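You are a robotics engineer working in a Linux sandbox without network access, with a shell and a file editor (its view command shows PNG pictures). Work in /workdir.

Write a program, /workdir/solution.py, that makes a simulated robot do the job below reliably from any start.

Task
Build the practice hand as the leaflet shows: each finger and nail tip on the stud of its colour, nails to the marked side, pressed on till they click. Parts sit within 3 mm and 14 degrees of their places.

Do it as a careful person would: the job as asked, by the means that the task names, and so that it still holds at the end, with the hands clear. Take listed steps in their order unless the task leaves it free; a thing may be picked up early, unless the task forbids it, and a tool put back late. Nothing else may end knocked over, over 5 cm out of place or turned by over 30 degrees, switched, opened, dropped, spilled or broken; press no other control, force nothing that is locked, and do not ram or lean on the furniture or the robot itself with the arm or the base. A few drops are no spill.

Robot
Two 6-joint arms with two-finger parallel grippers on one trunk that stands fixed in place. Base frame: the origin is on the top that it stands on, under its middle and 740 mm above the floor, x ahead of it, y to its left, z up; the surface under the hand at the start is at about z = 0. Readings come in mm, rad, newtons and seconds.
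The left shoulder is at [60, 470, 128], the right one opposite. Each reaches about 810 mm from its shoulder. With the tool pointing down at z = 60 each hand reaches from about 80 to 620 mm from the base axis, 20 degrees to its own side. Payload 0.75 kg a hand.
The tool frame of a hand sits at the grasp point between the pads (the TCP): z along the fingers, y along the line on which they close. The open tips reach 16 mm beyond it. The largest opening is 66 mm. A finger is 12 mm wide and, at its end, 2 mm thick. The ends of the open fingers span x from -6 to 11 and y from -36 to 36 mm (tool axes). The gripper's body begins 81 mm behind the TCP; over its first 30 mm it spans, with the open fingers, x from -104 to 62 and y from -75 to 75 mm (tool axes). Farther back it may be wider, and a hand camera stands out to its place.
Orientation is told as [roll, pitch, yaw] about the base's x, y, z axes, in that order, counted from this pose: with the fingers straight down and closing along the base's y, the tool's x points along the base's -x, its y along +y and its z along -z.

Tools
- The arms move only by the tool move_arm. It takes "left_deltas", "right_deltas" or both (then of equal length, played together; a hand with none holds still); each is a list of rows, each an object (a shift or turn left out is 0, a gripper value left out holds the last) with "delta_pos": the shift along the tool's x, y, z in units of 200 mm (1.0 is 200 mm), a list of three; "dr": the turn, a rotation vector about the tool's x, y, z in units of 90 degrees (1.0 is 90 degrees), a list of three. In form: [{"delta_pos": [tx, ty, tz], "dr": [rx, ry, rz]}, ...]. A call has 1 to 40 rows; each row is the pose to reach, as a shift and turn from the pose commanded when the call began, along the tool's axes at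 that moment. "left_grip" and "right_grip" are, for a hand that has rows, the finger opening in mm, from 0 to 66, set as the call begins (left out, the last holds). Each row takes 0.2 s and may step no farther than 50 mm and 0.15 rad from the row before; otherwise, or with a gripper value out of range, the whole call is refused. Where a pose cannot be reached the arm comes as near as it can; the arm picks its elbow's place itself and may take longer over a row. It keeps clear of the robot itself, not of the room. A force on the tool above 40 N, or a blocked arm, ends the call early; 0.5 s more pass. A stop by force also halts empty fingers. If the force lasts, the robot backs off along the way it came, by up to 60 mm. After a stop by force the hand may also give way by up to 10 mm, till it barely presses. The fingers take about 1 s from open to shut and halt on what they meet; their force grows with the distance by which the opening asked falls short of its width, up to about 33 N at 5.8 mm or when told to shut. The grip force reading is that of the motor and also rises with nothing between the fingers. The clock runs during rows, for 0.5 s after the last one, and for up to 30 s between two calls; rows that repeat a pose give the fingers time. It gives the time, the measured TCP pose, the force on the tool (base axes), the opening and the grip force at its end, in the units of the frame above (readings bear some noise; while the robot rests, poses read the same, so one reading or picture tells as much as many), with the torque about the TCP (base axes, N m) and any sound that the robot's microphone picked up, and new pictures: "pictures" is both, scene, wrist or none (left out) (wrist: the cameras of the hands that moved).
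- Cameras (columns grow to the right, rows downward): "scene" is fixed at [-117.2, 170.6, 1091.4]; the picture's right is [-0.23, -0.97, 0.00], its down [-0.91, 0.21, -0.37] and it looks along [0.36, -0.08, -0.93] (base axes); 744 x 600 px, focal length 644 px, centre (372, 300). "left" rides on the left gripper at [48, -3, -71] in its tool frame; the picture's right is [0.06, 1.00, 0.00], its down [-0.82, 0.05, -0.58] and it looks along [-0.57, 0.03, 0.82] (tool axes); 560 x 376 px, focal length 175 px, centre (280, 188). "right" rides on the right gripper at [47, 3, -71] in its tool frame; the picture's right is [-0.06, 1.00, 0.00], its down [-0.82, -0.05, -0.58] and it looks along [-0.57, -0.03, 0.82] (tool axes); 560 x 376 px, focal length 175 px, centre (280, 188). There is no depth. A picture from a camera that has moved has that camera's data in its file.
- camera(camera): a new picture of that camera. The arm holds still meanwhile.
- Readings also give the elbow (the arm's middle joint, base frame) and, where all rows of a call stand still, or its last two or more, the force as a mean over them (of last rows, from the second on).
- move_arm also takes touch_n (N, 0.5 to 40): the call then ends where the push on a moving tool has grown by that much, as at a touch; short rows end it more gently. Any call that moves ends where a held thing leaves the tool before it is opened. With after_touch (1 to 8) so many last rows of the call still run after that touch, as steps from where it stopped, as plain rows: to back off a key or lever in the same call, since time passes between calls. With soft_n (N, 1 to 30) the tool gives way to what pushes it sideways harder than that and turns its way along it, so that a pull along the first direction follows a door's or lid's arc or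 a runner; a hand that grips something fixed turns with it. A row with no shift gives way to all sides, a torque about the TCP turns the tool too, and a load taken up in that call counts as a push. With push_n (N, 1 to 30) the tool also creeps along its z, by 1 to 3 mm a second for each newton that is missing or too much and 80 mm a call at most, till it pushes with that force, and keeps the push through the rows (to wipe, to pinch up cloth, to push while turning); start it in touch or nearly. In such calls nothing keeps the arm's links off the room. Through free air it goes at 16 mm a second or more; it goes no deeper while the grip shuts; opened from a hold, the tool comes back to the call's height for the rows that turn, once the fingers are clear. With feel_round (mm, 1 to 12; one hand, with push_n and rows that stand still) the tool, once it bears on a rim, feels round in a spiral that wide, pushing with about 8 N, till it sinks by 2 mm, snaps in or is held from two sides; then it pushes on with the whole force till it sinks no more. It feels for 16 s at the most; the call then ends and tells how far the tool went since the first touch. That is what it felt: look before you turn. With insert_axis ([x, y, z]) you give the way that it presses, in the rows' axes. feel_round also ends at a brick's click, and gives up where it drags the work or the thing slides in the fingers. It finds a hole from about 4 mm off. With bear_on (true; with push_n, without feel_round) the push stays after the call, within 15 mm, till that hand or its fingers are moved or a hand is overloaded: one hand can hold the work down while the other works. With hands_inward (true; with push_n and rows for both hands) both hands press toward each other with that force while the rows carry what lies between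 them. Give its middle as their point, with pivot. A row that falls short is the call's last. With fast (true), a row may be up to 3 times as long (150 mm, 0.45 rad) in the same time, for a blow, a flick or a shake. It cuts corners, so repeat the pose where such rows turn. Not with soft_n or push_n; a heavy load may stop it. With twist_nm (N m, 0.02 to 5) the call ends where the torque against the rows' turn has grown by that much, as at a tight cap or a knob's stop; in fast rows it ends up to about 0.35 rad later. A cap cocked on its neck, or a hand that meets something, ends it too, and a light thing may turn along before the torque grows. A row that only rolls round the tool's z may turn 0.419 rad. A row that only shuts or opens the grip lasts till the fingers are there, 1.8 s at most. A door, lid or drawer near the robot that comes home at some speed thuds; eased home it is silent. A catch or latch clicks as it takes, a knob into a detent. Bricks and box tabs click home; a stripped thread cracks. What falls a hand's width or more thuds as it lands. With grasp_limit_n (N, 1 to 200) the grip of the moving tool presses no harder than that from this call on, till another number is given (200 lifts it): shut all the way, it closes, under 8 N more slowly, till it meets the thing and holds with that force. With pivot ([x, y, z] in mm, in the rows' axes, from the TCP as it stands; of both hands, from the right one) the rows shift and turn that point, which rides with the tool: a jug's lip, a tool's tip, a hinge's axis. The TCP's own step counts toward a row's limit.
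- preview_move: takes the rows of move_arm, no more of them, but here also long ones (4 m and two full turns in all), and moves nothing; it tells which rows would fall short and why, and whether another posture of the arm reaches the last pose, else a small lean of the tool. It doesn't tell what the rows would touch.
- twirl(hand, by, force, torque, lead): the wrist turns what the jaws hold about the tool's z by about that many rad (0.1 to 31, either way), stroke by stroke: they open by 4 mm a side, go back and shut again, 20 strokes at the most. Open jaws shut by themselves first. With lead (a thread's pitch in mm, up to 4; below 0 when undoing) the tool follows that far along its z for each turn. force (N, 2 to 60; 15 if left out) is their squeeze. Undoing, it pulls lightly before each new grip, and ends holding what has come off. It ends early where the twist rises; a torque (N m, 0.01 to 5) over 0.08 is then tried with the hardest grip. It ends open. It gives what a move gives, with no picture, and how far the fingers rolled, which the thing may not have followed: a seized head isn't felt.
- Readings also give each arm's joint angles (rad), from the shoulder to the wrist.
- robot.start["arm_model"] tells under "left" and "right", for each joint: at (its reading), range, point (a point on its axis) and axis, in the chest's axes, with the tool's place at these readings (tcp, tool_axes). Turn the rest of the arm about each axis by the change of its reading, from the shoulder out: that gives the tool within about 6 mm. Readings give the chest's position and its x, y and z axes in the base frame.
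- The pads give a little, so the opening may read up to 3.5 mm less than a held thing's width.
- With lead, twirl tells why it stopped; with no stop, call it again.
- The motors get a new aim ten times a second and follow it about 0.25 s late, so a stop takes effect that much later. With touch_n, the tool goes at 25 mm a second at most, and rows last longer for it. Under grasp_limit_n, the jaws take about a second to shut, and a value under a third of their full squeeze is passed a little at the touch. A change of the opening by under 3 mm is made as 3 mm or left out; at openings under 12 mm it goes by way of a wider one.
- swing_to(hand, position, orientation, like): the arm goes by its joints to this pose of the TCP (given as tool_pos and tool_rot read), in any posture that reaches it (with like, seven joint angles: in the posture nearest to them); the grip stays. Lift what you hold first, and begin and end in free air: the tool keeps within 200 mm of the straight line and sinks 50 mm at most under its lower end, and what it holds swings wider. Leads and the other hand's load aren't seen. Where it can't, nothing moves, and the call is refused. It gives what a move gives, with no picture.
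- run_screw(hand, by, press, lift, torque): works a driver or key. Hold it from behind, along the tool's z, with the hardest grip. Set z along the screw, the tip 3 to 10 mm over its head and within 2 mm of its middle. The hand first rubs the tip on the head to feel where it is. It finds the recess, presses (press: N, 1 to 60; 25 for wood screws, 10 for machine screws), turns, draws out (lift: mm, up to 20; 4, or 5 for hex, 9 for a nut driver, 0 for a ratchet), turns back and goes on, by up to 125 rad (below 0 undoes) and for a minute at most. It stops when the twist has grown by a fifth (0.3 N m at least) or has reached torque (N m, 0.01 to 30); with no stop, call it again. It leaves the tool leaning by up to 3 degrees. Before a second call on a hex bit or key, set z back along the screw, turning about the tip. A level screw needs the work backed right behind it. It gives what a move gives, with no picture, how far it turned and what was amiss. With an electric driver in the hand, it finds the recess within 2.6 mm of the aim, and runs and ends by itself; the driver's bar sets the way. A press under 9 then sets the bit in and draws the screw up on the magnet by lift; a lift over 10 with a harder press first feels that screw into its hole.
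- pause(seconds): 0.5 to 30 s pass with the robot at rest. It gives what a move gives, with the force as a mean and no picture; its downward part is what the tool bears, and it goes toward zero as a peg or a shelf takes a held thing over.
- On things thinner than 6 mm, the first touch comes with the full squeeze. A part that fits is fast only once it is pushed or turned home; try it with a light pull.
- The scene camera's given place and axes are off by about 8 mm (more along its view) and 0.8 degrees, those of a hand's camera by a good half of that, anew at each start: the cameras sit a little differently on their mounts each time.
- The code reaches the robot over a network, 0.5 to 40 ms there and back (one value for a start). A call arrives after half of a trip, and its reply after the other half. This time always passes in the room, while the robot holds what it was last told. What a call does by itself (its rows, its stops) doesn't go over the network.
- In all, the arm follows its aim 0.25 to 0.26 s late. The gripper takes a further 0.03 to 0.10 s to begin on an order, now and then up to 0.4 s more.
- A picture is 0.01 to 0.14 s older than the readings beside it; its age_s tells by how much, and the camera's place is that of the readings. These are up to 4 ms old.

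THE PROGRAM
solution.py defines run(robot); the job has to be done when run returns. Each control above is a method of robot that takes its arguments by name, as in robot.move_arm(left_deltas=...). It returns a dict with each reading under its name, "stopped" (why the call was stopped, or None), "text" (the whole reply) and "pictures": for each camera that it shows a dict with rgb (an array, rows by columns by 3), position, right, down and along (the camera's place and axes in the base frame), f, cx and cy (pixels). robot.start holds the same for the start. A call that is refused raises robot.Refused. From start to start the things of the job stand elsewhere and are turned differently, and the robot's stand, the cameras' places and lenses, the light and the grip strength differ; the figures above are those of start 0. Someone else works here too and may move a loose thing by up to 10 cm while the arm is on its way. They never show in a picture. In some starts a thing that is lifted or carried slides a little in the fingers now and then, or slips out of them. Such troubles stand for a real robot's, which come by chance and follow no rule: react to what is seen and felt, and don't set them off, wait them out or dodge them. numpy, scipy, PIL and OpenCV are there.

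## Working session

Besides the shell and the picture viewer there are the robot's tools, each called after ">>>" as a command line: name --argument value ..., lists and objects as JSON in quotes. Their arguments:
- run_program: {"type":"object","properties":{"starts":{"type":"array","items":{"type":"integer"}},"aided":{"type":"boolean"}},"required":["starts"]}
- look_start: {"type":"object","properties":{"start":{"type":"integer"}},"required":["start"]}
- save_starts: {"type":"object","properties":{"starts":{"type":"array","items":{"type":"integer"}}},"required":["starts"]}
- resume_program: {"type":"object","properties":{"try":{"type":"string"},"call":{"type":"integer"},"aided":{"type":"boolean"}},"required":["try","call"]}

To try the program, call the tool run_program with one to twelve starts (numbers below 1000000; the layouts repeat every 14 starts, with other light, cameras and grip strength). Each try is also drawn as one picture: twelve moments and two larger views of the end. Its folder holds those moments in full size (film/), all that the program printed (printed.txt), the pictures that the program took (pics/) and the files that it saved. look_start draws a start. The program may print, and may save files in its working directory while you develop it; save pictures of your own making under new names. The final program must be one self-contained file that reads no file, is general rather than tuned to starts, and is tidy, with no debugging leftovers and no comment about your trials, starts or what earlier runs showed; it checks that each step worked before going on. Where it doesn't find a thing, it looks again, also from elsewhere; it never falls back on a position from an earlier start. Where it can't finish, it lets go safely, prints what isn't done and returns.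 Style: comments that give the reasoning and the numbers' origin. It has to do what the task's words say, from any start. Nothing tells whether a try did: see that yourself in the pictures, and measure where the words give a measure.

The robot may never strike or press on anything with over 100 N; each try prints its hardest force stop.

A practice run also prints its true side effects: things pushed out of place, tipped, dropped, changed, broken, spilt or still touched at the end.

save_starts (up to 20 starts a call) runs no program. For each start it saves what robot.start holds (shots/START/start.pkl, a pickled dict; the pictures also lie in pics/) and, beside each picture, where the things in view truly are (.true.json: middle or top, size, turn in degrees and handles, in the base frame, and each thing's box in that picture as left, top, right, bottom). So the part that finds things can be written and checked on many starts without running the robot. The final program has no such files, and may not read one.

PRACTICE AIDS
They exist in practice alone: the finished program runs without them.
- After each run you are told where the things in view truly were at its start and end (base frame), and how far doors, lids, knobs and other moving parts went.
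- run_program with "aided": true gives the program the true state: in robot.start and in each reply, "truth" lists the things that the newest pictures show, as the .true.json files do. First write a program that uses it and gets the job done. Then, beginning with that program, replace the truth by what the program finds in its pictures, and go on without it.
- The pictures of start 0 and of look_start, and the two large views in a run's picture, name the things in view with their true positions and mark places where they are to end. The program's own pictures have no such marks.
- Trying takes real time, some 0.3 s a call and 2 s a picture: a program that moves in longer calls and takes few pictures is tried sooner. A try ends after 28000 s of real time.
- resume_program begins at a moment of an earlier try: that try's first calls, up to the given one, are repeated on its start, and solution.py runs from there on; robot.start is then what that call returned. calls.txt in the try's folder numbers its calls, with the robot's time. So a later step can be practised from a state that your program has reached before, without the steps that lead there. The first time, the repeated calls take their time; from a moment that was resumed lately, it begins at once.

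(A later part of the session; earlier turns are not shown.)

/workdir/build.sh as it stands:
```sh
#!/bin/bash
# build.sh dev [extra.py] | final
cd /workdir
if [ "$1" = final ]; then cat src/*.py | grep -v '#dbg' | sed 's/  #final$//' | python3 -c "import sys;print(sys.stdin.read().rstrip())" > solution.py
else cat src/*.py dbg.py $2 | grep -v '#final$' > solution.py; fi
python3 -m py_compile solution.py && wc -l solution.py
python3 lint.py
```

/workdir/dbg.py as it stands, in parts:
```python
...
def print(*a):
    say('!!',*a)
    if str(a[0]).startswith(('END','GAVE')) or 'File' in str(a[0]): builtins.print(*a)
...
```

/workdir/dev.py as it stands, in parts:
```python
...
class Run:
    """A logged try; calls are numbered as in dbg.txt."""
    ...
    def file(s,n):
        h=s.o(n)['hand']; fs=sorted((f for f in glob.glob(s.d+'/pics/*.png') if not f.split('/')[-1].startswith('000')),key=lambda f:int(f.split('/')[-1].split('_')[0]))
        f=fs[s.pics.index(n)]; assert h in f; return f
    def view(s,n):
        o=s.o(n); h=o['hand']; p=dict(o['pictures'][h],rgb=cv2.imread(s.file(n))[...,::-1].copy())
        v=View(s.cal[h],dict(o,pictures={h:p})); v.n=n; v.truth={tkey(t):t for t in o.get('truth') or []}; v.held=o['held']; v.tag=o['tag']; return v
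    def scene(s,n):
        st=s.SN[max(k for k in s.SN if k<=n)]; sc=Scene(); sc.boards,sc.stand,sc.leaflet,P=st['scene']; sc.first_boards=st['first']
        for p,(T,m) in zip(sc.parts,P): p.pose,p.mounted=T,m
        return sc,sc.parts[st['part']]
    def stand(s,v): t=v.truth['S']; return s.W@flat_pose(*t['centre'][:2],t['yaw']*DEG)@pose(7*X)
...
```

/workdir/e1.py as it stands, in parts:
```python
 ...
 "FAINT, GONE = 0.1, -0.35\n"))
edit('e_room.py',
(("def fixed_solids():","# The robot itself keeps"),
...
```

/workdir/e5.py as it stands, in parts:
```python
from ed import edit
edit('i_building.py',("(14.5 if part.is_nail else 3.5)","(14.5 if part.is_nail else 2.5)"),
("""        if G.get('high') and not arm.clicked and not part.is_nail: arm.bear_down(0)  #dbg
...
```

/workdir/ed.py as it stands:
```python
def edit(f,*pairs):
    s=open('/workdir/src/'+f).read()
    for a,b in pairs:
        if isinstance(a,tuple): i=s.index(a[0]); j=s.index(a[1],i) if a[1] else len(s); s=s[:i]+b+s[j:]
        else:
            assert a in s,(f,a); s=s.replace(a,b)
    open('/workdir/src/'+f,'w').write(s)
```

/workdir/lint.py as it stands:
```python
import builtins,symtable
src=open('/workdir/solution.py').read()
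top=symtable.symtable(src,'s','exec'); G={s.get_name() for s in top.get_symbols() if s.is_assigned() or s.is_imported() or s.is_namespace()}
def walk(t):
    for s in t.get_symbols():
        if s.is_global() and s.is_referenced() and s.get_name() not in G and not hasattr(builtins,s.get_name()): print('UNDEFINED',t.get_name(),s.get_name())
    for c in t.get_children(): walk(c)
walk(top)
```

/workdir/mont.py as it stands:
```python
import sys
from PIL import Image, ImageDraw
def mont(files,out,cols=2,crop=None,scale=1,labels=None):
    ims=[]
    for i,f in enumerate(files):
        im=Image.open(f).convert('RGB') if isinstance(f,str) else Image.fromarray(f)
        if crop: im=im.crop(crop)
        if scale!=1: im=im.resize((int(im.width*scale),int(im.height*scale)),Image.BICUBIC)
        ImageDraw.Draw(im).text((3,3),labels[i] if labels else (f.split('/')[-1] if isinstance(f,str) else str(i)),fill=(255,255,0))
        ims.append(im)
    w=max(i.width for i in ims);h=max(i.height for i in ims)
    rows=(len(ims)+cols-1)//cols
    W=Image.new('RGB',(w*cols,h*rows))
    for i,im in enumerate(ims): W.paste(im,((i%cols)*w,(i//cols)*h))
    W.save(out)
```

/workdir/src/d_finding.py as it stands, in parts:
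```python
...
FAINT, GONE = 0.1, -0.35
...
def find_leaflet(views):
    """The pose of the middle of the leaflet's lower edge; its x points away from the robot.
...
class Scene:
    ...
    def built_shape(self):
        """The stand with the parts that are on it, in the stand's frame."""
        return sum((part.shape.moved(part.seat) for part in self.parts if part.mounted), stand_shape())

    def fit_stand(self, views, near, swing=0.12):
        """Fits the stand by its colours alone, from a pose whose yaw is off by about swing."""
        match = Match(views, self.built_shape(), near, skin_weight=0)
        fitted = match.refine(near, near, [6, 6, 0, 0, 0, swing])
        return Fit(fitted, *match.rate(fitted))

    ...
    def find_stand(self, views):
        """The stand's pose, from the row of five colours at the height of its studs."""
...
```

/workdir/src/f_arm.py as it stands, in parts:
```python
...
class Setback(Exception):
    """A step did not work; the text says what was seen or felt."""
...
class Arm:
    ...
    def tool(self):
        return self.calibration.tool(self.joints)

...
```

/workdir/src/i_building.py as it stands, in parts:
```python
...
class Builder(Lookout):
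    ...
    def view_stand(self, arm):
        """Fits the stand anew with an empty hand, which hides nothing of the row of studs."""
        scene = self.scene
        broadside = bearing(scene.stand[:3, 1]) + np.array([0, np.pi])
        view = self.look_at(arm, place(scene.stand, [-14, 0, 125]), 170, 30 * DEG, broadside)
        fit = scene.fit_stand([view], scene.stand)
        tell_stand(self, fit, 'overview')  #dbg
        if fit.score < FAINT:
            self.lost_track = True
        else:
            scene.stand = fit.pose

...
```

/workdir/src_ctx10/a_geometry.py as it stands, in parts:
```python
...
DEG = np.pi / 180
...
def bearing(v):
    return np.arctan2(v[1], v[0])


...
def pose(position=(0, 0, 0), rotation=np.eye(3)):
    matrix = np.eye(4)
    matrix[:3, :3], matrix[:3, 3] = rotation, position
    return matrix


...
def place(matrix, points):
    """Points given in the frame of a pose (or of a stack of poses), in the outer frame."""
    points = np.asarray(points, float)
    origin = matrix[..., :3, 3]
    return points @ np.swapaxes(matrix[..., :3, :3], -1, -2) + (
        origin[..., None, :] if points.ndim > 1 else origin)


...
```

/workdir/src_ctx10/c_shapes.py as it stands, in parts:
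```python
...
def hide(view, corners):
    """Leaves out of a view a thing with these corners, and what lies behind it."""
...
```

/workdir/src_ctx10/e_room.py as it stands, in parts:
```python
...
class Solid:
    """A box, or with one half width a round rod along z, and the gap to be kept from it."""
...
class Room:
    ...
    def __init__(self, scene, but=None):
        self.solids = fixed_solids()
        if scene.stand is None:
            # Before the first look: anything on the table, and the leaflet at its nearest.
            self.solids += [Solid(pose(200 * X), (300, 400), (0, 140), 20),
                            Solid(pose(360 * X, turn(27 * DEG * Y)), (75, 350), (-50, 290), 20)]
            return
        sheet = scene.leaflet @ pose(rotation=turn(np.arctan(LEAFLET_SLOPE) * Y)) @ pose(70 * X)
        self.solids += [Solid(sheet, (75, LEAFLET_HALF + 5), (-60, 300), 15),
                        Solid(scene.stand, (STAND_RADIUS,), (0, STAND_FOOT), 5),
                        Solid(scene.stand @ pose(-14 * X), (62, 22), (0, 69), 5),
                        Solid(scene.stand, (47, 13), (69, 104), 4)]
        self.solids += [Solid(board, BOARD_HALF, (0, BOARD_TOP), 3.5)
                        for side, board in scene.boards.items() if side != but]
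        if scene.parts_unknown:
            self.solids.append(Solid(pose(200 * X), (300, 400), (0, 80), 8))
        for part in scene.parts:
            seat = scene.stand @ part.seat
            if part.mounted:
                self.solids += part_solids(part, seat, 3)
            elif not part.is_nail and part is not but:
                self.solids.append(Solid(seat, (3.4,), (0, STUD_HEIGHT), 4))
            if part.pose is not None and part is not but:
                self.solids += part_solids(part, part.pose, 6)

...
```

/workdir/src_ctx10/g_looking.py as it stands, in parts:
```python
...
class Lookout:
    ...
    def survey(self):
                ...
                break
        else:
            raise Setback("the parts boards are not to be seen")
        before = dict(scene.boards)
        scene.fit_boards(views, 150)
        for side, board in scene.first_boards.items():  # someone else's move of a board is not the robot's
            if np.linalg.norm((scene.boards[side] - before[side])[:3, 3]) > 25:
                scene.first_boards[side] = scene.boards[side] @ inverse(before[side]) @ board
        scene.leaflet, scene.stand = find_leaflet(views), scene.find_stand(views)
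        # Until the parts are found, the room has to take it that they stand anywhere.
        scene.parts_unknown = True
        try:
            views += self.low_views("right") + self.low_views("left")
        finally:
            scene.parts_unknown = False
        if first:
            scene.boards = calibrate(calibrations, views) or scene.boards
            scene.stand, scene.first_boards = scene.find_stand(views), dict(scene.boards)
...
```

```bash
cd /workdir && cat src/d_finding.py
```

```text
# --------------------------------------------------------------------------------------
# Finding the things
# --------------------------------------------------------------------------------------

HOLE_FLOOR, HOLE_RADIUS = 15.0, 11.0
STAND_RADIUS, STAND_FOOT = 62.0, 12.0
LEAFLET_HALF, LEAFLET_HEIGHT, LEAFLET_SLOPE = 210.0, 265.0, 0.51  # an A3 sheet leaning back

Fit = collections.namedtuple("Fit", "pose area score")
Sighting = collections.namedtuple("Sighting", "part middle fit")
# A thing counts as found from the first score on. One that was there a moment ago counts as
# gone below the second: in the shade it may score 0, while a bare table scores -1.
FAINT, GONE = 0.1, -0.35


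class Part:
    """A finger or a nail tip, and what is known of its place."""

    def __init__(self, colour, is_nail):
        self.colour, self.is_nail = colour, is_nail
        self.name = f"{colour} {'nail tip' if is_nail else 'finger'}"
        self.radius, self.length = (NAILS if is_nail else FINGERS)[colour]
        self.shape = (nail_shape if is_nail else finger_shape)(colour)
        self.middle = self.length / 2 * UP
        self.paint = np.array([0, -0.6 * self.radius, self.length / 2] if is_nail else [0, 0, BAND_HEIGHT / 2])
        self.seat = pose(COLLARS[colour] + is_nail * (FINGERS[colour][1] - STUD_HEIGHT) * UP)
        self.pose = None  # while it is loose on the table or a board, and has been found
        self.mounted, self.failures, self.ruled_out = False, 0, []

    def laid_flat(self, matrix, level):
        """That pose brought to rest on a level surface. A nail tip sinks forward by 9 degrees
        with its shell on top, and with its shell below it is propped up by 4."""
        shell_up = -matrix[2, 1] * self.is_nail
        dip = np.interp(shell_up, (-1, 0, 0.8), (-4, 0, 9)) * DEG + np.arcsin(matrix[2, 2])
        axes = turn(dip * unit(np.cross(UP, matrix[:3, 2]))) @ matrix[:3, :3]
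        middle = np.r_[place(matrix, self.middle)[:2], level + self.radius - 0.3 - 1.2 * shell_up]
        return pose(middle - axes @ self.middle, axes)

    def upright(self, matrix=None):
        return (self.pose if matrix is None else matrix)[2, 2] > np.cos(25 * DEG)


def visible(view, points):
    """Which points fall into the picture, beside the hand's fingers; and their pixels."""
    pixels = view.project(points)
    ahead = (points - view.eye) @ view.camera[:3, 2] > 20
    inside = (abs(pixels - view.size / 2) < view.size / 2 - 4).all(-1)
    return ahead * inside * sample(clear_of_hand(view), pixels), pixels


def best_views(views, point, count=4):
    """The nearest views that show a point and its surroundings."""
    around = point + 16 * np.array([X, -X, Y, -Y])
    showing = [view for view in views if visible(view, around)[0].min() > 0.5]
    return sorted(showing, key=lambda view: np.linalg.norm(view.eye - point))[:count]


def mosaic(views, points, layers):
    """At a grid of points, the mean of the layers (a function of the view) over all views."""
    total, weights = 0.0, 1e-3
    for view in views:
        seen, pixels = visible(view, points)
        weight = (seen * (200 / np.linalg.norm(points - view.eye, axis=-1)).clip(0, 1) ** 2)[..., None]
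        total, weights = total + weight * sample(layers(view), pixels), weights + weight
    return total / weights


def paint_layers(view):
    """The five colours' masks, blurred so that views a few mm apart still agree."""
    if "paints" not in view.masks:
        view.masks["paints"] = np.dstack([cv2.GaussianBlur(mask(view, c), (0, 0), 1.5) for c in COLOURS])
    return view.masks["paints"]


# The part of the table that is searched, as a grid with rows along x and columns along y.
GRID_STEP, GRID_CORNER = 3.0, np.array([-99.0, -480.0])
GRID = np.dstack([*(np.mgrid[:215, :321] * GRID_STEP + GRID_CORNER[:, None, None]), np.zeros((215, 321))])


def on_grid(image, points):
    """Values of an image of GRID at (n, m, 2 or 3) points."""
    return sample(image, (points[..., 1::-1] - GRID_CORNER[::-1]) / GRID_STEP + 0.5)


def flat_poses(xs, ys, yaws):
    x, y, yaw = (axis.ravel() for axis in np.meshgrid(xs, ys, yaws))
    return about_axis(2, yaw, np.c_[x, y, 0 * x])


def find_leaflet(views):
    """The pose of the middle of the leaflet's lower edge; its x points away from the robot.

    The sheet is where no table shows, with table to be seen before and beside it.
    """
    def table(view):
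        near = 1 - ramp(np.linalg.norm(cv2.blur(view.chroma, (3, 3)), axis=2), 0.05, 0.1)
        return np.dstack([near, near]).astype(np.float32)

    poses = flat_poses(np.arange(240, 480, 8), np.arange(-200, 201, 10), np.arange(-27, 28, 3) * DEG)
    along, total = np.linspace(-1, 1, 15) * (LEAFLET_HALF - 10), 0
    for height in (0, 40):
        image = mosaic(views, GRID + height * UP, table)[..., 0].astype(np.float32)
        back = LEAFLET_SLOPE * height
        inside = [(back + depth, y, 0) for y in along for depth in ((5, 15, 30) if height == 0 else (0,))]
        outside = [(back, side * (LEAFLET_HALF + gap), 0) for side in (1, -1) for gap in (8, 16, 24, 32)]
        outside += [(-depth, y, 0) for y in along for depth in (5, 15)] if height == 0 else []
        for points, sign in ((inside, -1), (outside, 1)):
            total = total + sign * (on_grid(image, place(poses, points)) - 0.4).sum(1)
    return poses[np.argmax(total)]


class Scene:
    """Where everything is believed to be."""

    def __init__(self):
        self.parts = [Part(colour, is_nail) for is_nail in (False, True) for colour in COLOURS]
        self.boards, self.stand, self.leaflet, self.parts_unknown = {}, None, None, False
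        self.first_boards = {}  # where they stood before any was slid aside

    def loose(self):
        return [part for part in self.parts if part.pose is not None]

    def holes(self):
        return np.concatenate([place(board, np.c_[BOARD_HOLES, [HOLE_FLOOR] * 5])
                               for board in self.boards.values()])

    def beyond_boards(self, points):
        """How far points lie outside the nearest board's outline; below 0 on a board."""
        return np.min([(abs(place(inverse(board), points)[..., :2]) - BOARD_HALF).max(-1)
                       for board in self.boards.values()], 0)

    def surface(self, points):
        """The height of what a part would rest on at these points."""
        height = np.where(self.beyond_boards(points) < 0, BOARD_TOP, 0.0)
        on_stand = np.linalg.norm((points - self.stand[:3, 3])[..., :2], axis=-1) < STAND_RADIUS
        return np.where(on_stand, STAND_FOOT, height)

    def built_shape(self):
        """The stand with the parts that are on it, in the stand's frame."""
        return sum((part.shape.moved(part.seat) for part in self.parts if part.mounted), stand_shape())

    def fit_stand(self, views, near, swing=0.12):
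        """Fits the stand by its colours alone, from a pose whose yaw is off by about swing."""
        match = Match(views, self.built_shape(), near, skin_weight=0)
        fitted = match.refine(near, near, [6, 6, 0, 0, 0, swing])
        return Fit(fitted, *match.rate(fitted))

    def fit_seat(self, part, views):
        """A part's seat, fitted by its own stud alone, since a finger has some play."""
        stud_middle = place(self.stand @ part.seat, STUD_HEIGHT / 2 * UP)
        match = Match(views, self.built_shape(), self.stand, skin_weight=0, focus=(stud_middle, 14))
        return match.refine(self.stand, self.stand, [1.5, 1.5, 0, 0, 0, 0], (1.5, 0.7, 0.7)) @ part.seat

    def find_stand(self, views):
        """The stand's pose, from the row of five colours at the height of its studs."""
        poses = flat_poses(np.arange(40, 400, 4), np.arange(-170, 171, 4), [0.0])
        images = {z: mosaic(views, GRID + (z + 4) * UP, paint_layers).astype(np.float32)
                  for z in {collar[2] for collar in COLLARS.values()}}
        images = [np.sqrt(images[z][..., i]) for i, (_, _, z) in enumerate(COLLARS.values())]
        trials = []
        for yaw in np.arange(0, 360, 5) * DEG:
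            studs = place(poses @ flat_pose(0, 0, yaw), list(COLLARS.values()))
            votes = sum(on_grid(image, studs[:, i:i + 1]) for i, image in enumerate(images))
            trials.append((votes.max(), poses[votes.argmax()] @ flat_pose(0, 0, yaw)))
        rough = max(trials, key=lambda trial: trial[0])[1]
        return self.fit_stand(best_views(views, rough[:3, 3] + 105 * UP) or views, rough).pose

    def standing_pose(self, part, spot, yaw):
        """Upright with its paint at that spot, or in the hole that is there."""
        foot = spot - turn(yaw * UP) @ part.paint
        holes = self.holes()
        gaps = np.linalg.norm((holes - foot)[:, :2], axis=1)
        return flat_pose(*foot[:2], yaw, HOLE_FLOOR if gaps.min() < 8 else self.surface(foot))

    def lying_pose(self, part, spot, direction, roll):
        """Lying with its paint at that spot; an end that reaches over a board is propped up."""
        axes = turn(direction * UP) @ turn(np.pi / 2 * Y) @ turn(roll * UP)
        foot = spot - axes @ part.paint
        flat = part.laid_flat(pose(foot, axes), self.surface(foot + axes @ part.middle))
        ends = self.surface(place(flat, np.outer((2, part.length - 2), UP)))
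        rise = np.arctan2(ends[1] - ends[0], part.length)
        middle = np.r_[place(flat, part.middle)[:2], ends.mean() + part.radius]
        propped = pose(middle, turn(rise * np.cross(axes[:, 2], UP)) @ axes) @ pose(-part.middle)
        return flat, propped if rise else None

    def match(self, part, views, near):
        """Compares a part near that pose with views, as far as the boards let it be seen."""
        shape = part.shape
        if part.upright(near) and abs(near[2, 3] - HOLE_FLOOR) < 2:
            shape = Shape([(np.maximum(corners, [-99, -99, 3.5]), *rest) for corners, *rest in shape.pieces],
                          shape.colours)
        low = place(near, shape.corners)[:, 2].max() < BOARD_TOP + 3
        return Match(views, shape, near, slack=10, cover=self.beyond_boards if low else None)

    def fit_part(self, part, views, near, spread=4.0):
        """Fits a part from a rough pose."""
        views = best_views(views, place(near, part.middle))
        if not views:
            return Fit(near, 0.0, -1.0)
        # An upright part is held to its surface; a lying one may lean on a board's edge.
        free = [spread, spread, 0.3, 0, 0] if part.upright(near) else [spread] * 3 + [0.2, 0.2]
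        match = self.match(part, views, near)
        fitted = match.refine(near, near @ pose(part.middle), free + [0.7 * part.is_nail])
        middle = place(fitted, part.middle)
        level = 0.0 if middle[2] < BOARD_TOP + 2 else self.surface(middle)
        if not part.upright(near) and middle[2] < level + part.radius + 4:
            flat, across = part.laid_flat(fitted, level), unit(np.cross(UP, fitted[:3, 2]))
            frame = pose(place(flat, part.middle), np.c_[across, np.cross(flat[:3, 2], across), flat[:3, 2]])
            fitted = part.laid_flat(match.refine(flat, frame, [spread, 0, spread, 0, 0.2, 0.7 * part.is_nail],
                                                 (1.5, 1.5, 0.7, 0.7)), level)
        area, score = match.rate(fitted)
        # One view alone is easily matched by a wrong pose.
        return Fit(fitted, area * min(len(views) / 2, 1), score)

    def fit_level(self, part, view):
        """Fits a part to a single view, which can only tell how it has slid on its surface."""
        match = self.match(part, [view], part.pose)
        free = [3, 3, 0, 0, 0, 0.1 * (not part.upright())]
        fitted = match.refine(part.pose, pose(place(part.pose, part.middle)), free)
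        return Fit(fitted, *match.rate(fitted))

    def fit_at(self, part, views, spot):
        """Tries every way in which a part can rest with its paint at a spot."""
        views, fits = best_views(views, spot), [Fit(None, 0.0, -1.0)]
        if views:
            turns = np.arange(4 if part.is_nail else 1) * np.pi / 2
            standing = [self.standing_pose(part, spot, yaw + step) for yaw in turns for step in (0, np.pi / 4)]
            lying, propped = zip(*(self.lying_pose(part, spot, direction, roll)
                                   for direction in np.arange(16) * np.pi / 8 for roll in turns))
            cover = self.beyond_boards if self.beyond_boards(spot) > 0 else None
            for trials, count, cover in ((standing, 1, None), (lying, 3, cover), (propped, 1, None)):
                match = Match(views, part.shape, pose(spot - part.shape.middle), part.length / 2 + 5, cover=cover)
                rated = sorted(((match.rate(trial, 3), trial) for trial in trials if trial is not None),
                               key=lambda pair: -pair[0][0])
                fits += [self.fit_part(part, views, trial) for (_, score), trial in rated[:count] if score > -0.2]
        return max(fits, key=lambda fit: fit.area)

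    def paint_spots(self, views, around):
        """{colour: the likeliest spots of that colour, just above the table or the boards}."""
        floor = GRID + self.surface(GRID)[..., None] * UP
        votes = np.max([mosaic(views, floor + height * UP, paint_layers) for height in (8, 22, 36, 50)], 0)
        # The leaflet's drawings have the same colours.
        sheet = place(inverse(self.leaflet), GRID)
        votes[(sheet[..., 0] > -8) & (abs(sheet[..., 1]) < LEAFLET_HALF + 5)] = 0
        for solid in BASE_DRUMS.values():
            votes[solid.distance(GRID + 40 * UP) < -12] = 0
        if around is not None:
            votes[np.linalg.norm(GRID - around, axis=-1) > 140] = 0
        spots = {}
        for colour, image in zip(COLOURS, np.moveaxis(votes.astype(np.float32), -1, 0)):
            image = cv2.GaussianBlur(image, (0, 0), 1)
            peaks = (image == cv2.dilate(image, np.ones((11, 11), np.uint8))) & (image > 0.02)
            spots[colour] = (floor[peaks] + 12 * UP)[np.argsort(-image[peaks])[:4]]
        return spots

    def find_parts(self, views, wanted, least, around=None):
        """Searches the table, or just round a point, for parts. One that is not seen with
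        at least that score gets no pose."""
        for view in views:  # the stand has the same colours
            hide(view, place(self.stand, self.built_shape().corners))
        spots, found = self.paint_spots(views, around), []
        for part in wanted:
            fits = [self.fit_at(part, views, spot) for spot in spots[part.colour]]
            fits += [] if part.pose is None else [self.fit_part(part, views, part.pose)]
            found += [Sighting(part, place(fit.pose, part.middle), fit) for fit in fits if fit.score > least]
            part.pose = None

        def doubtful(one):
            """Something else is known to be there, or a closer look has found nothing there."""
            rivals = [other.middle for other in found
                      if other.part.colour != one.part.colour and other.fit.area > one.fit.area]
            rivals += [place(other.pose, other.middle) for other in self.loose()]
            return any(np.linalg.norm(point - one.middle) < 12 for point in rivals + one.part.ruled_out)

        found = [one for one in found if not doubtful(one)]
        if around is not None:  # what shows right there is likelier than a look-alike farther off
            found = [one for one in found if np.linalg.norm(one.middle - around) < 25] or found
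        # A nail tip's shape fits inside a finger, so the two of a colour are chosen together.
        for colour in COLOURS:
            own = [one for one in found if one.part.colour == colour]
            choices = [[one] for one in own] + [
                [a, b] for a, b in itertools.combinations(own, 2)
                if a.part is not b.part and np.linalg.norm(a.middle - b.middle) > 28]
            for part, _, fit in max(choices, key=lambda choice: sum(one.fit.area for one in choice), default=[]):
                part.pose = self.fit_part(part, views, fit.pose).pose
                part.score = fit.score  #dbg

    def fit_boards(self, views, slack):
        """Fits the boards anew, to those edges that lie within so many mm of their outlines."""
        outlines = outlines_in(views)
        for share in (1, 1 / 3, 1 / 9, 1 / 27):
            gate, near = max(share * slack, 4), []
            for view, side, pixels in outlines:
                ranges = np.linalg.norm(view.on_plane(pixels, BOARD_TOP) - view.eye, axis=1)
                misses = ranges * abs(outline_distance(view.local_rays(pixels), view.camera, self.boards[side]))
                near.append((view, side, pixels[(misses < gate) & (ranges < 450)]))
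            self.boards, _ = fit_outlines([outline for outline in near if len(outline[2]) > 10], self.boards,
                                          max(share * slack / 3, 0.8), firmness=150 / slack)

    def fit_neighbours(self, part, views):
        for other in self.loose():
            if other is not part and np.linalg.norm((other.pose - part.pose)[:3, 3]) < 110:
                fit = self.fit_part(other, views, other.pose)
                if fit.score > 0.5:
                    other.pose = fit.pose

    def crease_votes(self, part, view):
        """Round an upright finger, from above 0 where this view shows the knuckle's dark
        creases to below 0 where it shows plain skin. They mark the nail side."""
        outward = np.c_[np.cos(AROUND), np.sin(AROUND), 0 * AROUND]
        knuckle = place(self.fit_level(part, view).pose, KNUCKLE * (part.length - STUD_HEIGHT) * UP)
        heights = np.arange(-4.6, 7.5, 0.4)
        seen, pixels = visible(view, knuckle + (part.radius - 0.3) * outward + heights[:, None, None] * UP)
        weights = ramp(outward @ heading(bearing(view.eye - knuckle)), 0.3, 0.6) * seen.min(0)
        shade, depths = np.log(sample(view.rgb.astype(np.float32).mean(2), pixels) + 5), []
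        # Up each strip of skin, three lines 2.6 mm apart are fitted beside an even change of
        # shade. Blurred as they are here, real ones come out about 0.2 deep.
        for middle in np.arange(-0.9, 1.9, 0.3):
            lines = np.exp(-0.5 * ((heights[:, None] - middle - [-2.6, 0, 2.6]) / 0.7) ** 2).sum(1)
            depths.append(np.linalg.pinv(np.c_[-lines, heights, np.ones_like(heights)])[0] @ shade)
        depth = max(depths, key=lambda depth: np.maximum(depth, 0) ** 2 @ weights)
        return np.clip(depth / 0.1 - 1, -1, 1) * weights


AROUND, CREASE_SPAN = np.arange(-180, 180, 2) * DEG, 37 * DEG


def nail_side(votes):
    """The bearing at which creases best fit the votes, or else where they could still be
    hidden; and the share of them that has been seen."""
    apart = abs(wrap(AROUND[:, None] - AROUND))
    band = ramp(CREASE_SPAN - apart, -5 * DEG, 5 * DEG)
    shares = band @ votes / band[0].sum()
    best = np.argmax(shares + 0.05 * np.cos(apart) @ np.minimum(votes, 0) / len(votes))
    return AROUND[best], shares[best]


def fit_held(part, view, held):
    """Fits a part's pose in the tool's frame: it can slide along the pads and swivel. Its turn
    about its own axis is better known from before it was gripped, and is left as it is."""
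    axis = held[:3, 2]
    pinch = pose(held[:3, 3] + axis * (axis @ (PINCH - held[:3, 3])), np.c_[np.cross(Y, axis), Y, axis])

    def fit_from(swivel):
        trial = view.tool @ pinch @ pose(rotation=turn(swivel * DEG * Y)) @ inverse(pinch) @ held
        match = Match([view], part.shape, trial, slack=10, skin_weight=0.4)
        match.windows[0].known[..., 0] = 1  # the camera looks in between the jaws, which hide none of the paint
        fitted = match.refine(trial, view.tool @ pinch, [1.5, 0.3, 1.5, 0, 0.07, 0])
        return Fit(inverse(view.tool) @ fitted, *match.rate(fitted))

    # A nail's shell shows edge on and scores low, so a far swivel is believed only on good grounds.
    fit = fit_from(0)
    swivelled = map(fit_from, (15, -15, 30, -30, 45, -45) if fit.score < 2 * FAINT else ())
    return max([fit] + [other for other in swivelled if other.score > 0.5], key=lambda one: one.score)
```

```bash
cd /workdir && cat dev.py; cat mkres.py; ls runs/035_start73/pics | sed -n 30,60p
```

```text
import glob,pickle,time,json,sys
exec(compile(''.join(open(f).read() for f in sorted(glob.glob('/workdir/src/*.py'))),'SRC','exec'))
from mont import mont
np.set_printoptions(precision=2,suppress=True,linewidth=200)
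def load_survey(path):
    L=[o for o in pickle.load(open(path,'rb')) if 'scene' not in o['pictures']]
    cal={}
    for h in SIDE:
        M=[inverse(read_tool(o,h))@read_camera(o['pictures'][h]) for o in L if h in o['pictures']]
        cal[h]=Calibration(h,pose(np.mean([m[:3,3] for m in M],0),Rotation.from_matrix([m[:3,:3] for m in M]).mean().as_matrix()))
    return L,cal,[View(cal[list(o['pictures'])[0]],o) for o in L]
def cached(s):
    c,B=pickle.load(open(f'/workdir/cache_cal{s}.pkl','rb')); cal={}
    for h,(m,x,t) in c.items(): cal[h]=Calibration(h,m); cal[h].set(x); cal[h].table_chroma=t
    return cal,B
def views_of(path,cal):
    V=[]
    for o in pickle.load(open(path,'rb')):
        h=list(o['pictures'])[0]
        if h in SIDE: V.append(View(cal[h],o)); V[-1].truth=o.get('truth',[]); V[-1].tag=o.get('tag')
    return V
def crop(im,u,v,r,s,gain=1.0):
    M=np.array([[s,0,s*(r-u+.5)-.5],[0,s,s*(r-v+.5)-.5]],float)
    return np.clip(cv2.warpAffine(im,M,(int(2*r*s),int(2*r*s)),flags=cv2.INTER_CUBIC)*float(gain),0,255).astype(np.uint8)
def overlay(m,T,views,size=150):
    out=[]
    for w,v in zip(m.windows,views):
        im=np.clip(sample(v.rgb,w.pixels)*300,0,255).astype(np.uint8); d=w.draw(m.shape,T)
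        S=2; im=cv2.resize(im,None,fx=S,fy=S,interpolation=cv2.INTER_CUBIC); d=cv2.resize(d,None,fx=S,fy=S)
        for c,col in((1,(255,255,255)),(0,(0,255,255))):
            cv2.drawContours(im,cv2.findContours((d[...,c]>.5).astype(np.uint8),cv2.RETR_LIST,cv2.CHAIN_APPROX_NONE)[0],-1,col,1)
        se=cv2.resize((np.dstack([w.seen[...,0],w.seen[...,1]*.6,(1-w.known[...,1]).clip(0,1)])*255).astype(np.uint8),None,fx=S,fy=S)
        out.append(cv2.resize(np.vstack([im,se]),(size,2*size),interpolation=cv2.INTER_AREA))
    return out
def load_run(path):
    L,c,B=pickle.load(open(path+'/log.pkl','rb')); cal={}
    for h,(m,x,t) in c.items(): cal[h]=Calibration(h,m); cal[h].set(x); cal[h].table_chroma=t
    V=[]
    for i,o in enumerate(L):
        if o['hand'] in o.get('pictures',{}):
            v=View(cal[o['hand']],o); v.truth=o.get('truth',[]); v.tag=o['tag']; v.n=i+1; V.append(v)
    return L,cal,B,V
from mklay import key as tkey
def pkey(p): return ('N' if p.is_nail else 'F')+p.colour[0]
class Run:
    """A logged try; calls are numbered as in dbg.txt."""
    def __init__(s,name):
        s.d=f'/workdir/runs/{name}'; s.name=name; s.L,c,s.B=pickle.load(open(s.d+'/slim.pkl','rb')); s.SN,s.base=pickle.load(open(s.d+'/snap.pkl','rb')); s.cal={}
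        for h,(m,x,t) in c.items(): s.cal[h]=Calibration(h,m); s.cal[h].set(x); s.cal[h].table_chroma=t
        s.W=list(s.SN.values())[0]['G']['W'] if s.SN else np.eye(4)
        s.pics=[i+1+s.base for i,o in enumerate(s.L) if o['hand'] in o.get('pictures',{})]
    def o(s,n): return s.L[n-1-s.base]
    def file(s,n):
        h=s.o(n)['hand']; fs=sorted((f for f in glob.glob(s.d+'/pics/*.png') if not f.split('/')[-1].startswith('000')),key=lambda f:int(f.split('/')[-1].split('_')[0]))
        f=fs[s.pics.index(n)]; assert h in f; return f
    def view(s,n):
        o=s.o(n); h=o['hand']; p=dict(o['pictures'][h],rgb=cv2.imread(s.file(n))[...,::-1].copy())
        v=View(s.cal[h],dict(o,pictures={h:p})); v.n=n; v.truth={tkey(t):t for t in o.get('truth') or []}; v.held=o['held']; v.tag=o['tag']; return v
    def scene(s,n):
        st=s.SN[max(k for k in s.SN if k<=n)]; sc=Scene(); sc.boards,sc.stand,sc.leaflet,P=st['scene']; sc.first_boards=st['first']
        for p,(T,m) in zip(sc.parts,P): p.pose,p.mounted=T,m
        return sc,sc.parts[st['part']]
    def stand(s,v): t=v.truth['S']; return s.W@flat_pose(*t['centre'][:2],t['yaw']*DEG)@pose(7*X)
    def arm(s,n,hand=None):
        o=s.o(n); a=Arm.__new__(Arm); a.hand=hand or o['hand']; a.reply=o; a.calibration=s.cal[a.hand]; a.aim=o['aim']; a.aim_known=True; a.bias=np.zeros(6); a.chance=np.random.default_rng(0); a.held=None; a.load=np.zeros((0,4)); return a
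RUNS19=['019_start%d'%s for s in (14,16,19,20,22,23,25)]
# mkres.py RUN CALL [only keys] [extra.py] : dev build that resumes from the snapshot at that call
import sys,pickle,base64,os
run,n=sys.argv[1],int(sys.argv[2]); S,_=pickle.load(open(f'runs/{run}/snap.pkl','rb'))
only=sys.argv[3] if len(sys.argv)>3 and sys.argv[3]!='-' else None; extra=open(sys.argv[4]).read() if len(sys.argv)>4 else 'first=None\n'
open('/tmp/res.py','w').write(extra+'def run(robot): dev_run(robot,%r,%d,%r,first)\n'%(base64.b64encode(pickle.dumps(S[n])),n,only))
os.system('./build.sh dev /tmp/res.py')
036_right.png
039_right.json
039_right.png
041_right.json
041_right.png
044_right.json
044_right.png
047_right.json
047_right.png
050_right.json
050_right.png
052_right.json
052_right.png
055_right.json
055_right.png
059_right.json
059_right.png
064_left.json
064_left.png
067_left.json
067_left.png
069_left.json
069_left.png
073_left.json
073_left.png
076_left.json
076_left.png
079_left.json
079_left.png
089_left.json
089_left.png
```

```bash
cd /workdir && export OMP_NUM_THREADS=1 OPENBLAS_NUM_THREADS=1 && cat > t_tmp.py <<'EOF'
from dev import *
def say(*a): pass
R=Run('035_start73')
sc,part=R.scene(119)
V=[]
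for n in (119,121):
    v=R.view(n); hide(v, place(v.tool@v.held, part.shape.corners)); V.append(v)
print('true',R.stand(V[0])[:3,3] if 'S' in V[0].truth else None, 'believed',sc.stand[:3,3])
for vs in (V[:1],V[1:],V):
    t=time.time(); T=sc.find_stand(vs); f=sc.fit_stand(vs,T)
    print(T[:3,3],bearing(T[:3,0])/DEG,f.score,f.area,time.time()-t, 'old',sc.fit_stand(vs,sc.stand,0.004).score)
cv2.imwrite('/tmp/a.png',np.hstack([cv2.imread(R.file(n)) for n in (119,121)]))
EOF
python3 t_tmp.py
```

```text
true [181.81  52.08   0.  ] believed [250.37  40.23   0.  ]
[277.62 -28.92   0.  ] -125.56295017512545 -0.46110058 -70.88913862515358 1.036581039428711 old -0.8016756
[223.78  23.34   0.  ] 4.374072944033332 -0.093011126 -33.08892994937395 0.6879136562347412 old -0.6864287
[223.52  26.76   0.  ] 13.498296390463212 -0.13429287 -21.712190861738463 0.8972094058990479 old -0.81792104
```

View /tmp/a.png

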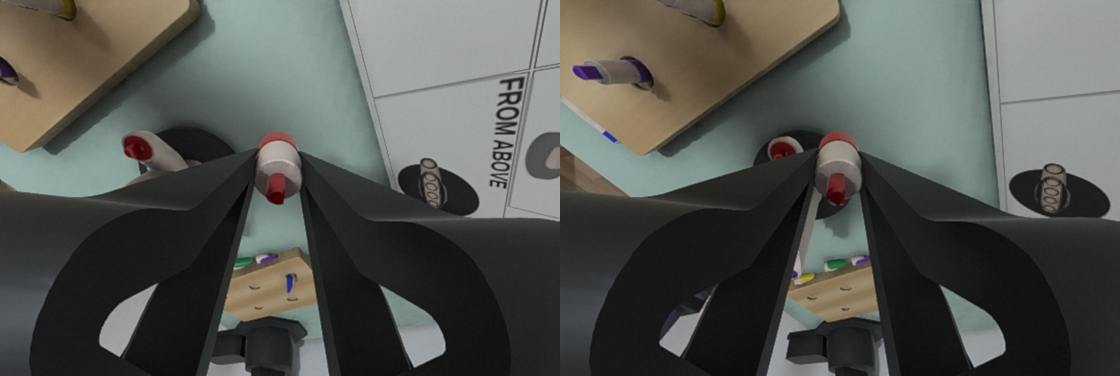

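```bash
cd /workdir && export OMP_NUM_THREADS=1 OPENBLAS_NUM_THREADS=1 && cp -r src src_ctx11 && python3 - <<'EOF'
from ed import edit
edit('d_finding.py',
("""        self.boards, self.stand, self.leaflet, self.parts_unknown = {}, None, None, False
""","""        self.boards, self.stand, self.leaflet = {}, None, None
        self.parts_unknown = self.stand_lost = False
"""))
edit('e_room.py',
("""            self.solids.append(Solid(pose(200 * X), (300, 400), (0, 80), 8))
""","""            self.solids.append(Solid(pose(200 * X), (300, 400), (0, 80), 8))
        if scene.stand_lost:  # someone may have moved it by up to 100 mm
            top = scene.built_shape().corners[:, 2].max()
            self.solids.append(Solid(scene.stand @ pose(-14 * X), (62 + 100, 22 + 100), (0, top), 5))
"""))
edit('g_looking.py',
("""        scene.leaflet, scene.stand = find_leaflet(views), scene.find_stand(views)
""","""        scene.leaflet, scene.stand, scene.stand_lost = find_leaflet(views), scene.find_stand(views), False
"""))
edit('i_building.py',
("""        if fit.score < FAINT:
            self.lost_track = True
""","""        if fit.score < FAINT:
            self.lost_track = scene.stand_lost = True
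"""),
("""            self.lost_track = True
            raise Setback("the stand is not where it was")
""","""            self.lost_track = scene.stand_lost = True
            raise Setback("the stand is not where it was")
"""))
EOF
diff -r src_ctx11 src; grep -n "^== " runs/035_start73/printed.txt | head -8; sed -n 112,125p runs/035_start73/calls.txt | cut -c1-150; python3 -c "
import pickle;S,b=pickle.load(open('runs/035_start73/snap.pkl','rb'));print(list(S)[:10],b)"
```

```text
diff -r src_ctx11/d_finding.py src/d_finding.py
117c117,118
<         self.boards, self.stand, self.leaflet, self.parts_unknown = {}, None, None, False
---
>         self.boards, self.stand, self.leaflet = {}, None, None
>         self.parts_unknown = self.stand_lost = False
diff -r src_ctx11/e_room.py src/e_room.py
115a116,118
>         if scene.stand_lost:  # someone may have moved it by up to 100 mm
>             top = scene.built_shape().corners[:, 2].max()
>             self.solids.append(Solid(scene.stand @ pose(-14 * X), (62 + 100, 22 + 100), (0, top), 5))
diff -r src_ctx11/g_looking.py src/g_looking.py
131c131
<         scene.leaflet, scene.stand = find_leaflet(views), scene.find_stand(views)
---
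>         scene.leaflet, scene.stand, scene.stand_lost = find_leaflet(views), scene.find_stand(views), False
diff -r src_ctx11/i_building.py src/i_building.py
225c225
<             self.lost_track = True
---
>             self.lost_track = scene.stand_lost = True
247c247
<             self.lost_track = True
---
>             self.lost_track = scene.stand_lost = True
112 272.0 s move_arm
113 273.9 s move_arm
114 274.8 s move_arm
115 275.9 s move_arm
116 281.2 s move_arm
117 285.8 s move_arm
118 287.1 s move_arm
119 287.8 s move_arm
120 289.9 s move_arm
121 290.6 s move_arm
122 291.8 s move_arm
123 295.9 s move_arm
124 296.7 s swing_to
125 297.6 s move_arm
[76, 99, 115, 134, 207, 226, 240, 259, 273, 290] 0
```

```bash
cd /workdir && export OMP_NUM_THREADS=1 OPENBLAS_NUM_THREADS=1 && python3 mkres.py 035_start73 115 Fr; sed -n '/^def dev_run/,$p' dbg.py | head -60
```

```text
2351 solution.py
def dev_run(robot,state=None,base=0,only=None,first=None):
    if state:
        for h in SIDE: robot.start['pictures'].setdefault(h,dict(position=[0,0,0],right=[1,0,0],down=[0,1,0],along=[0,0,1]))
    job=Builder(robot)
    for t in robot.start.get('truth') or []: G['truth'][tkey(t)]=t
    try:
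        if state:
            st=pickle.loads(base64.b64decode(state)); restore(job,st); G['base']=base; part=job.scene.parts[st['part']]
            job.taken=(part,None)
            if first and first(job,part): return
            if st['what']=='mount':
                try: job.mount(job.arms[job.busy],part)
                except Setback as e: print(e); job.recover()
        if only is not None: G['only']=only
        job.build()
    except KeyboardInterrupt: print('GAVE UP')
    except BaseException: print(traceback.format_exc()[-900:])
    finally: save_log(job); print('END calls',len(LOG),'real %d cpu %d'%(_time.time()-T0,_time.process_time()),'mounted',sum(p.mounted for p in job.scene.parts),'failures',sum(p.failures for p in job.scene.parts))
def run(robot): dev_run(robot)
```

>>> resume_program --try "035_start73" --call 115 --aided true

```text
start 73: the program ran to its end; ended at 506 s after 109 calls; force stops 0; side effects: none; picture: runs/036_start73/film.png
truly, at the start (base frame, mm): practice hand stand middle [257.0, 44.0, 57.0], turned -116.0 degrees; practice thumb middle [295.0, 300.0, 10.0], turned -169.0 degrees; nail tip middle [273.0, -346.0, 10.0], turned 136.0 degrees; yellow banded finger middle [208.0, 205.0, 42.0], turned -53.0 degrees; green banded finger middle [245.0, 286.0, 47.0], turned -108.0 degrees; nail tip middle [154.0, -126.0, 7.0], turned -77.0 degrees; blue banded finger middle [28.0, 197.0, 8.0], turned -173.0 degrees; nail tip middle [228.0, -177.0, 34.0], turned -156.0 degrees; purple banded finger middle [125.0, 203.0, 37.0], turned -111.0 degrees; nail tip middle [203.0, -127.0, 6.0], turned -98.0 degrees; towel middle [420.0, 779.0, 20.0], its own corners [[342.0, 677.0, 22.0], [396.0, 792.0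, 2.0], [340.0, 905.0, 8.0], [535.0, 748.0, 3.0]], 36% lying open; practice hand parts board middle [166.0, 244.0, 10.0], turned -88.0 degrees; practice hand parts board middle [156.0, -229.0, 10.0], turned -81.0 degrees; practice hand leaflet middle [486.0, 78.0, 133.0], turned -81.0 degrees
truly, at the end (base frame, mm): practice hand stand middle [188.0, 57.0, 57.0], turned -113.0 degrees; practice thumb middle [211.0, 110.0, 90.0], turned -116.0 degrees; nail tip middle [273.0, -346.0, 10.0], turned 136.0 degrees; yellow banded finger middle [197.0, 208.0, 42.0], turned -49.0 degrees; nail tip middle [80.0, -148.0, 7.0], turned -79.0 degrees; green banded finger middle [228.0, 291.0, 47.0], turned -104.0 degrees; nail tip middle [154.0, -126.0, 7.0], turned -77.0 degrees; blue banded finger middle [28.0, 197.0, 8.0], turned -173.0 degrees; nail tip middle [228.0, -177.0, 34.0], turned -156.0 degrees; purple banded finger middle [115.0, 200.0, 37.0], turned -107.0 degrees; nail tip middle [203.0, -127.0, 6.0], turned -98.0 degrees; practice hand parts board middle [153.0, 244.0, 10.0], turned -84.0 degrees; practice hand parts board middle [156.0, -229.0, 10.0], turned -81.0 degrees; practice hand leaflet middle [486.0, 78.0, 133.0], turned -81.0 degrees
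END calls 109 real 315 cpu 36 mounted 1 failures 0
```

```bash
cd /workdir && ./build.sh final && awk 'length>120' solution.py | wc -l; grep -n "dbg\|say(\|tell_\|TAG\|truth\|open(" solution.py | head; cp solution.py final_v2.py; md5sum solution.py; df -h /workdir | tail -1
```

```text
2199 solution.py
0
ea470d56ab9d29c8d4471fa0fcd51949  solution.py
/dev/vda        252G  5.9G   76G   8% /
```

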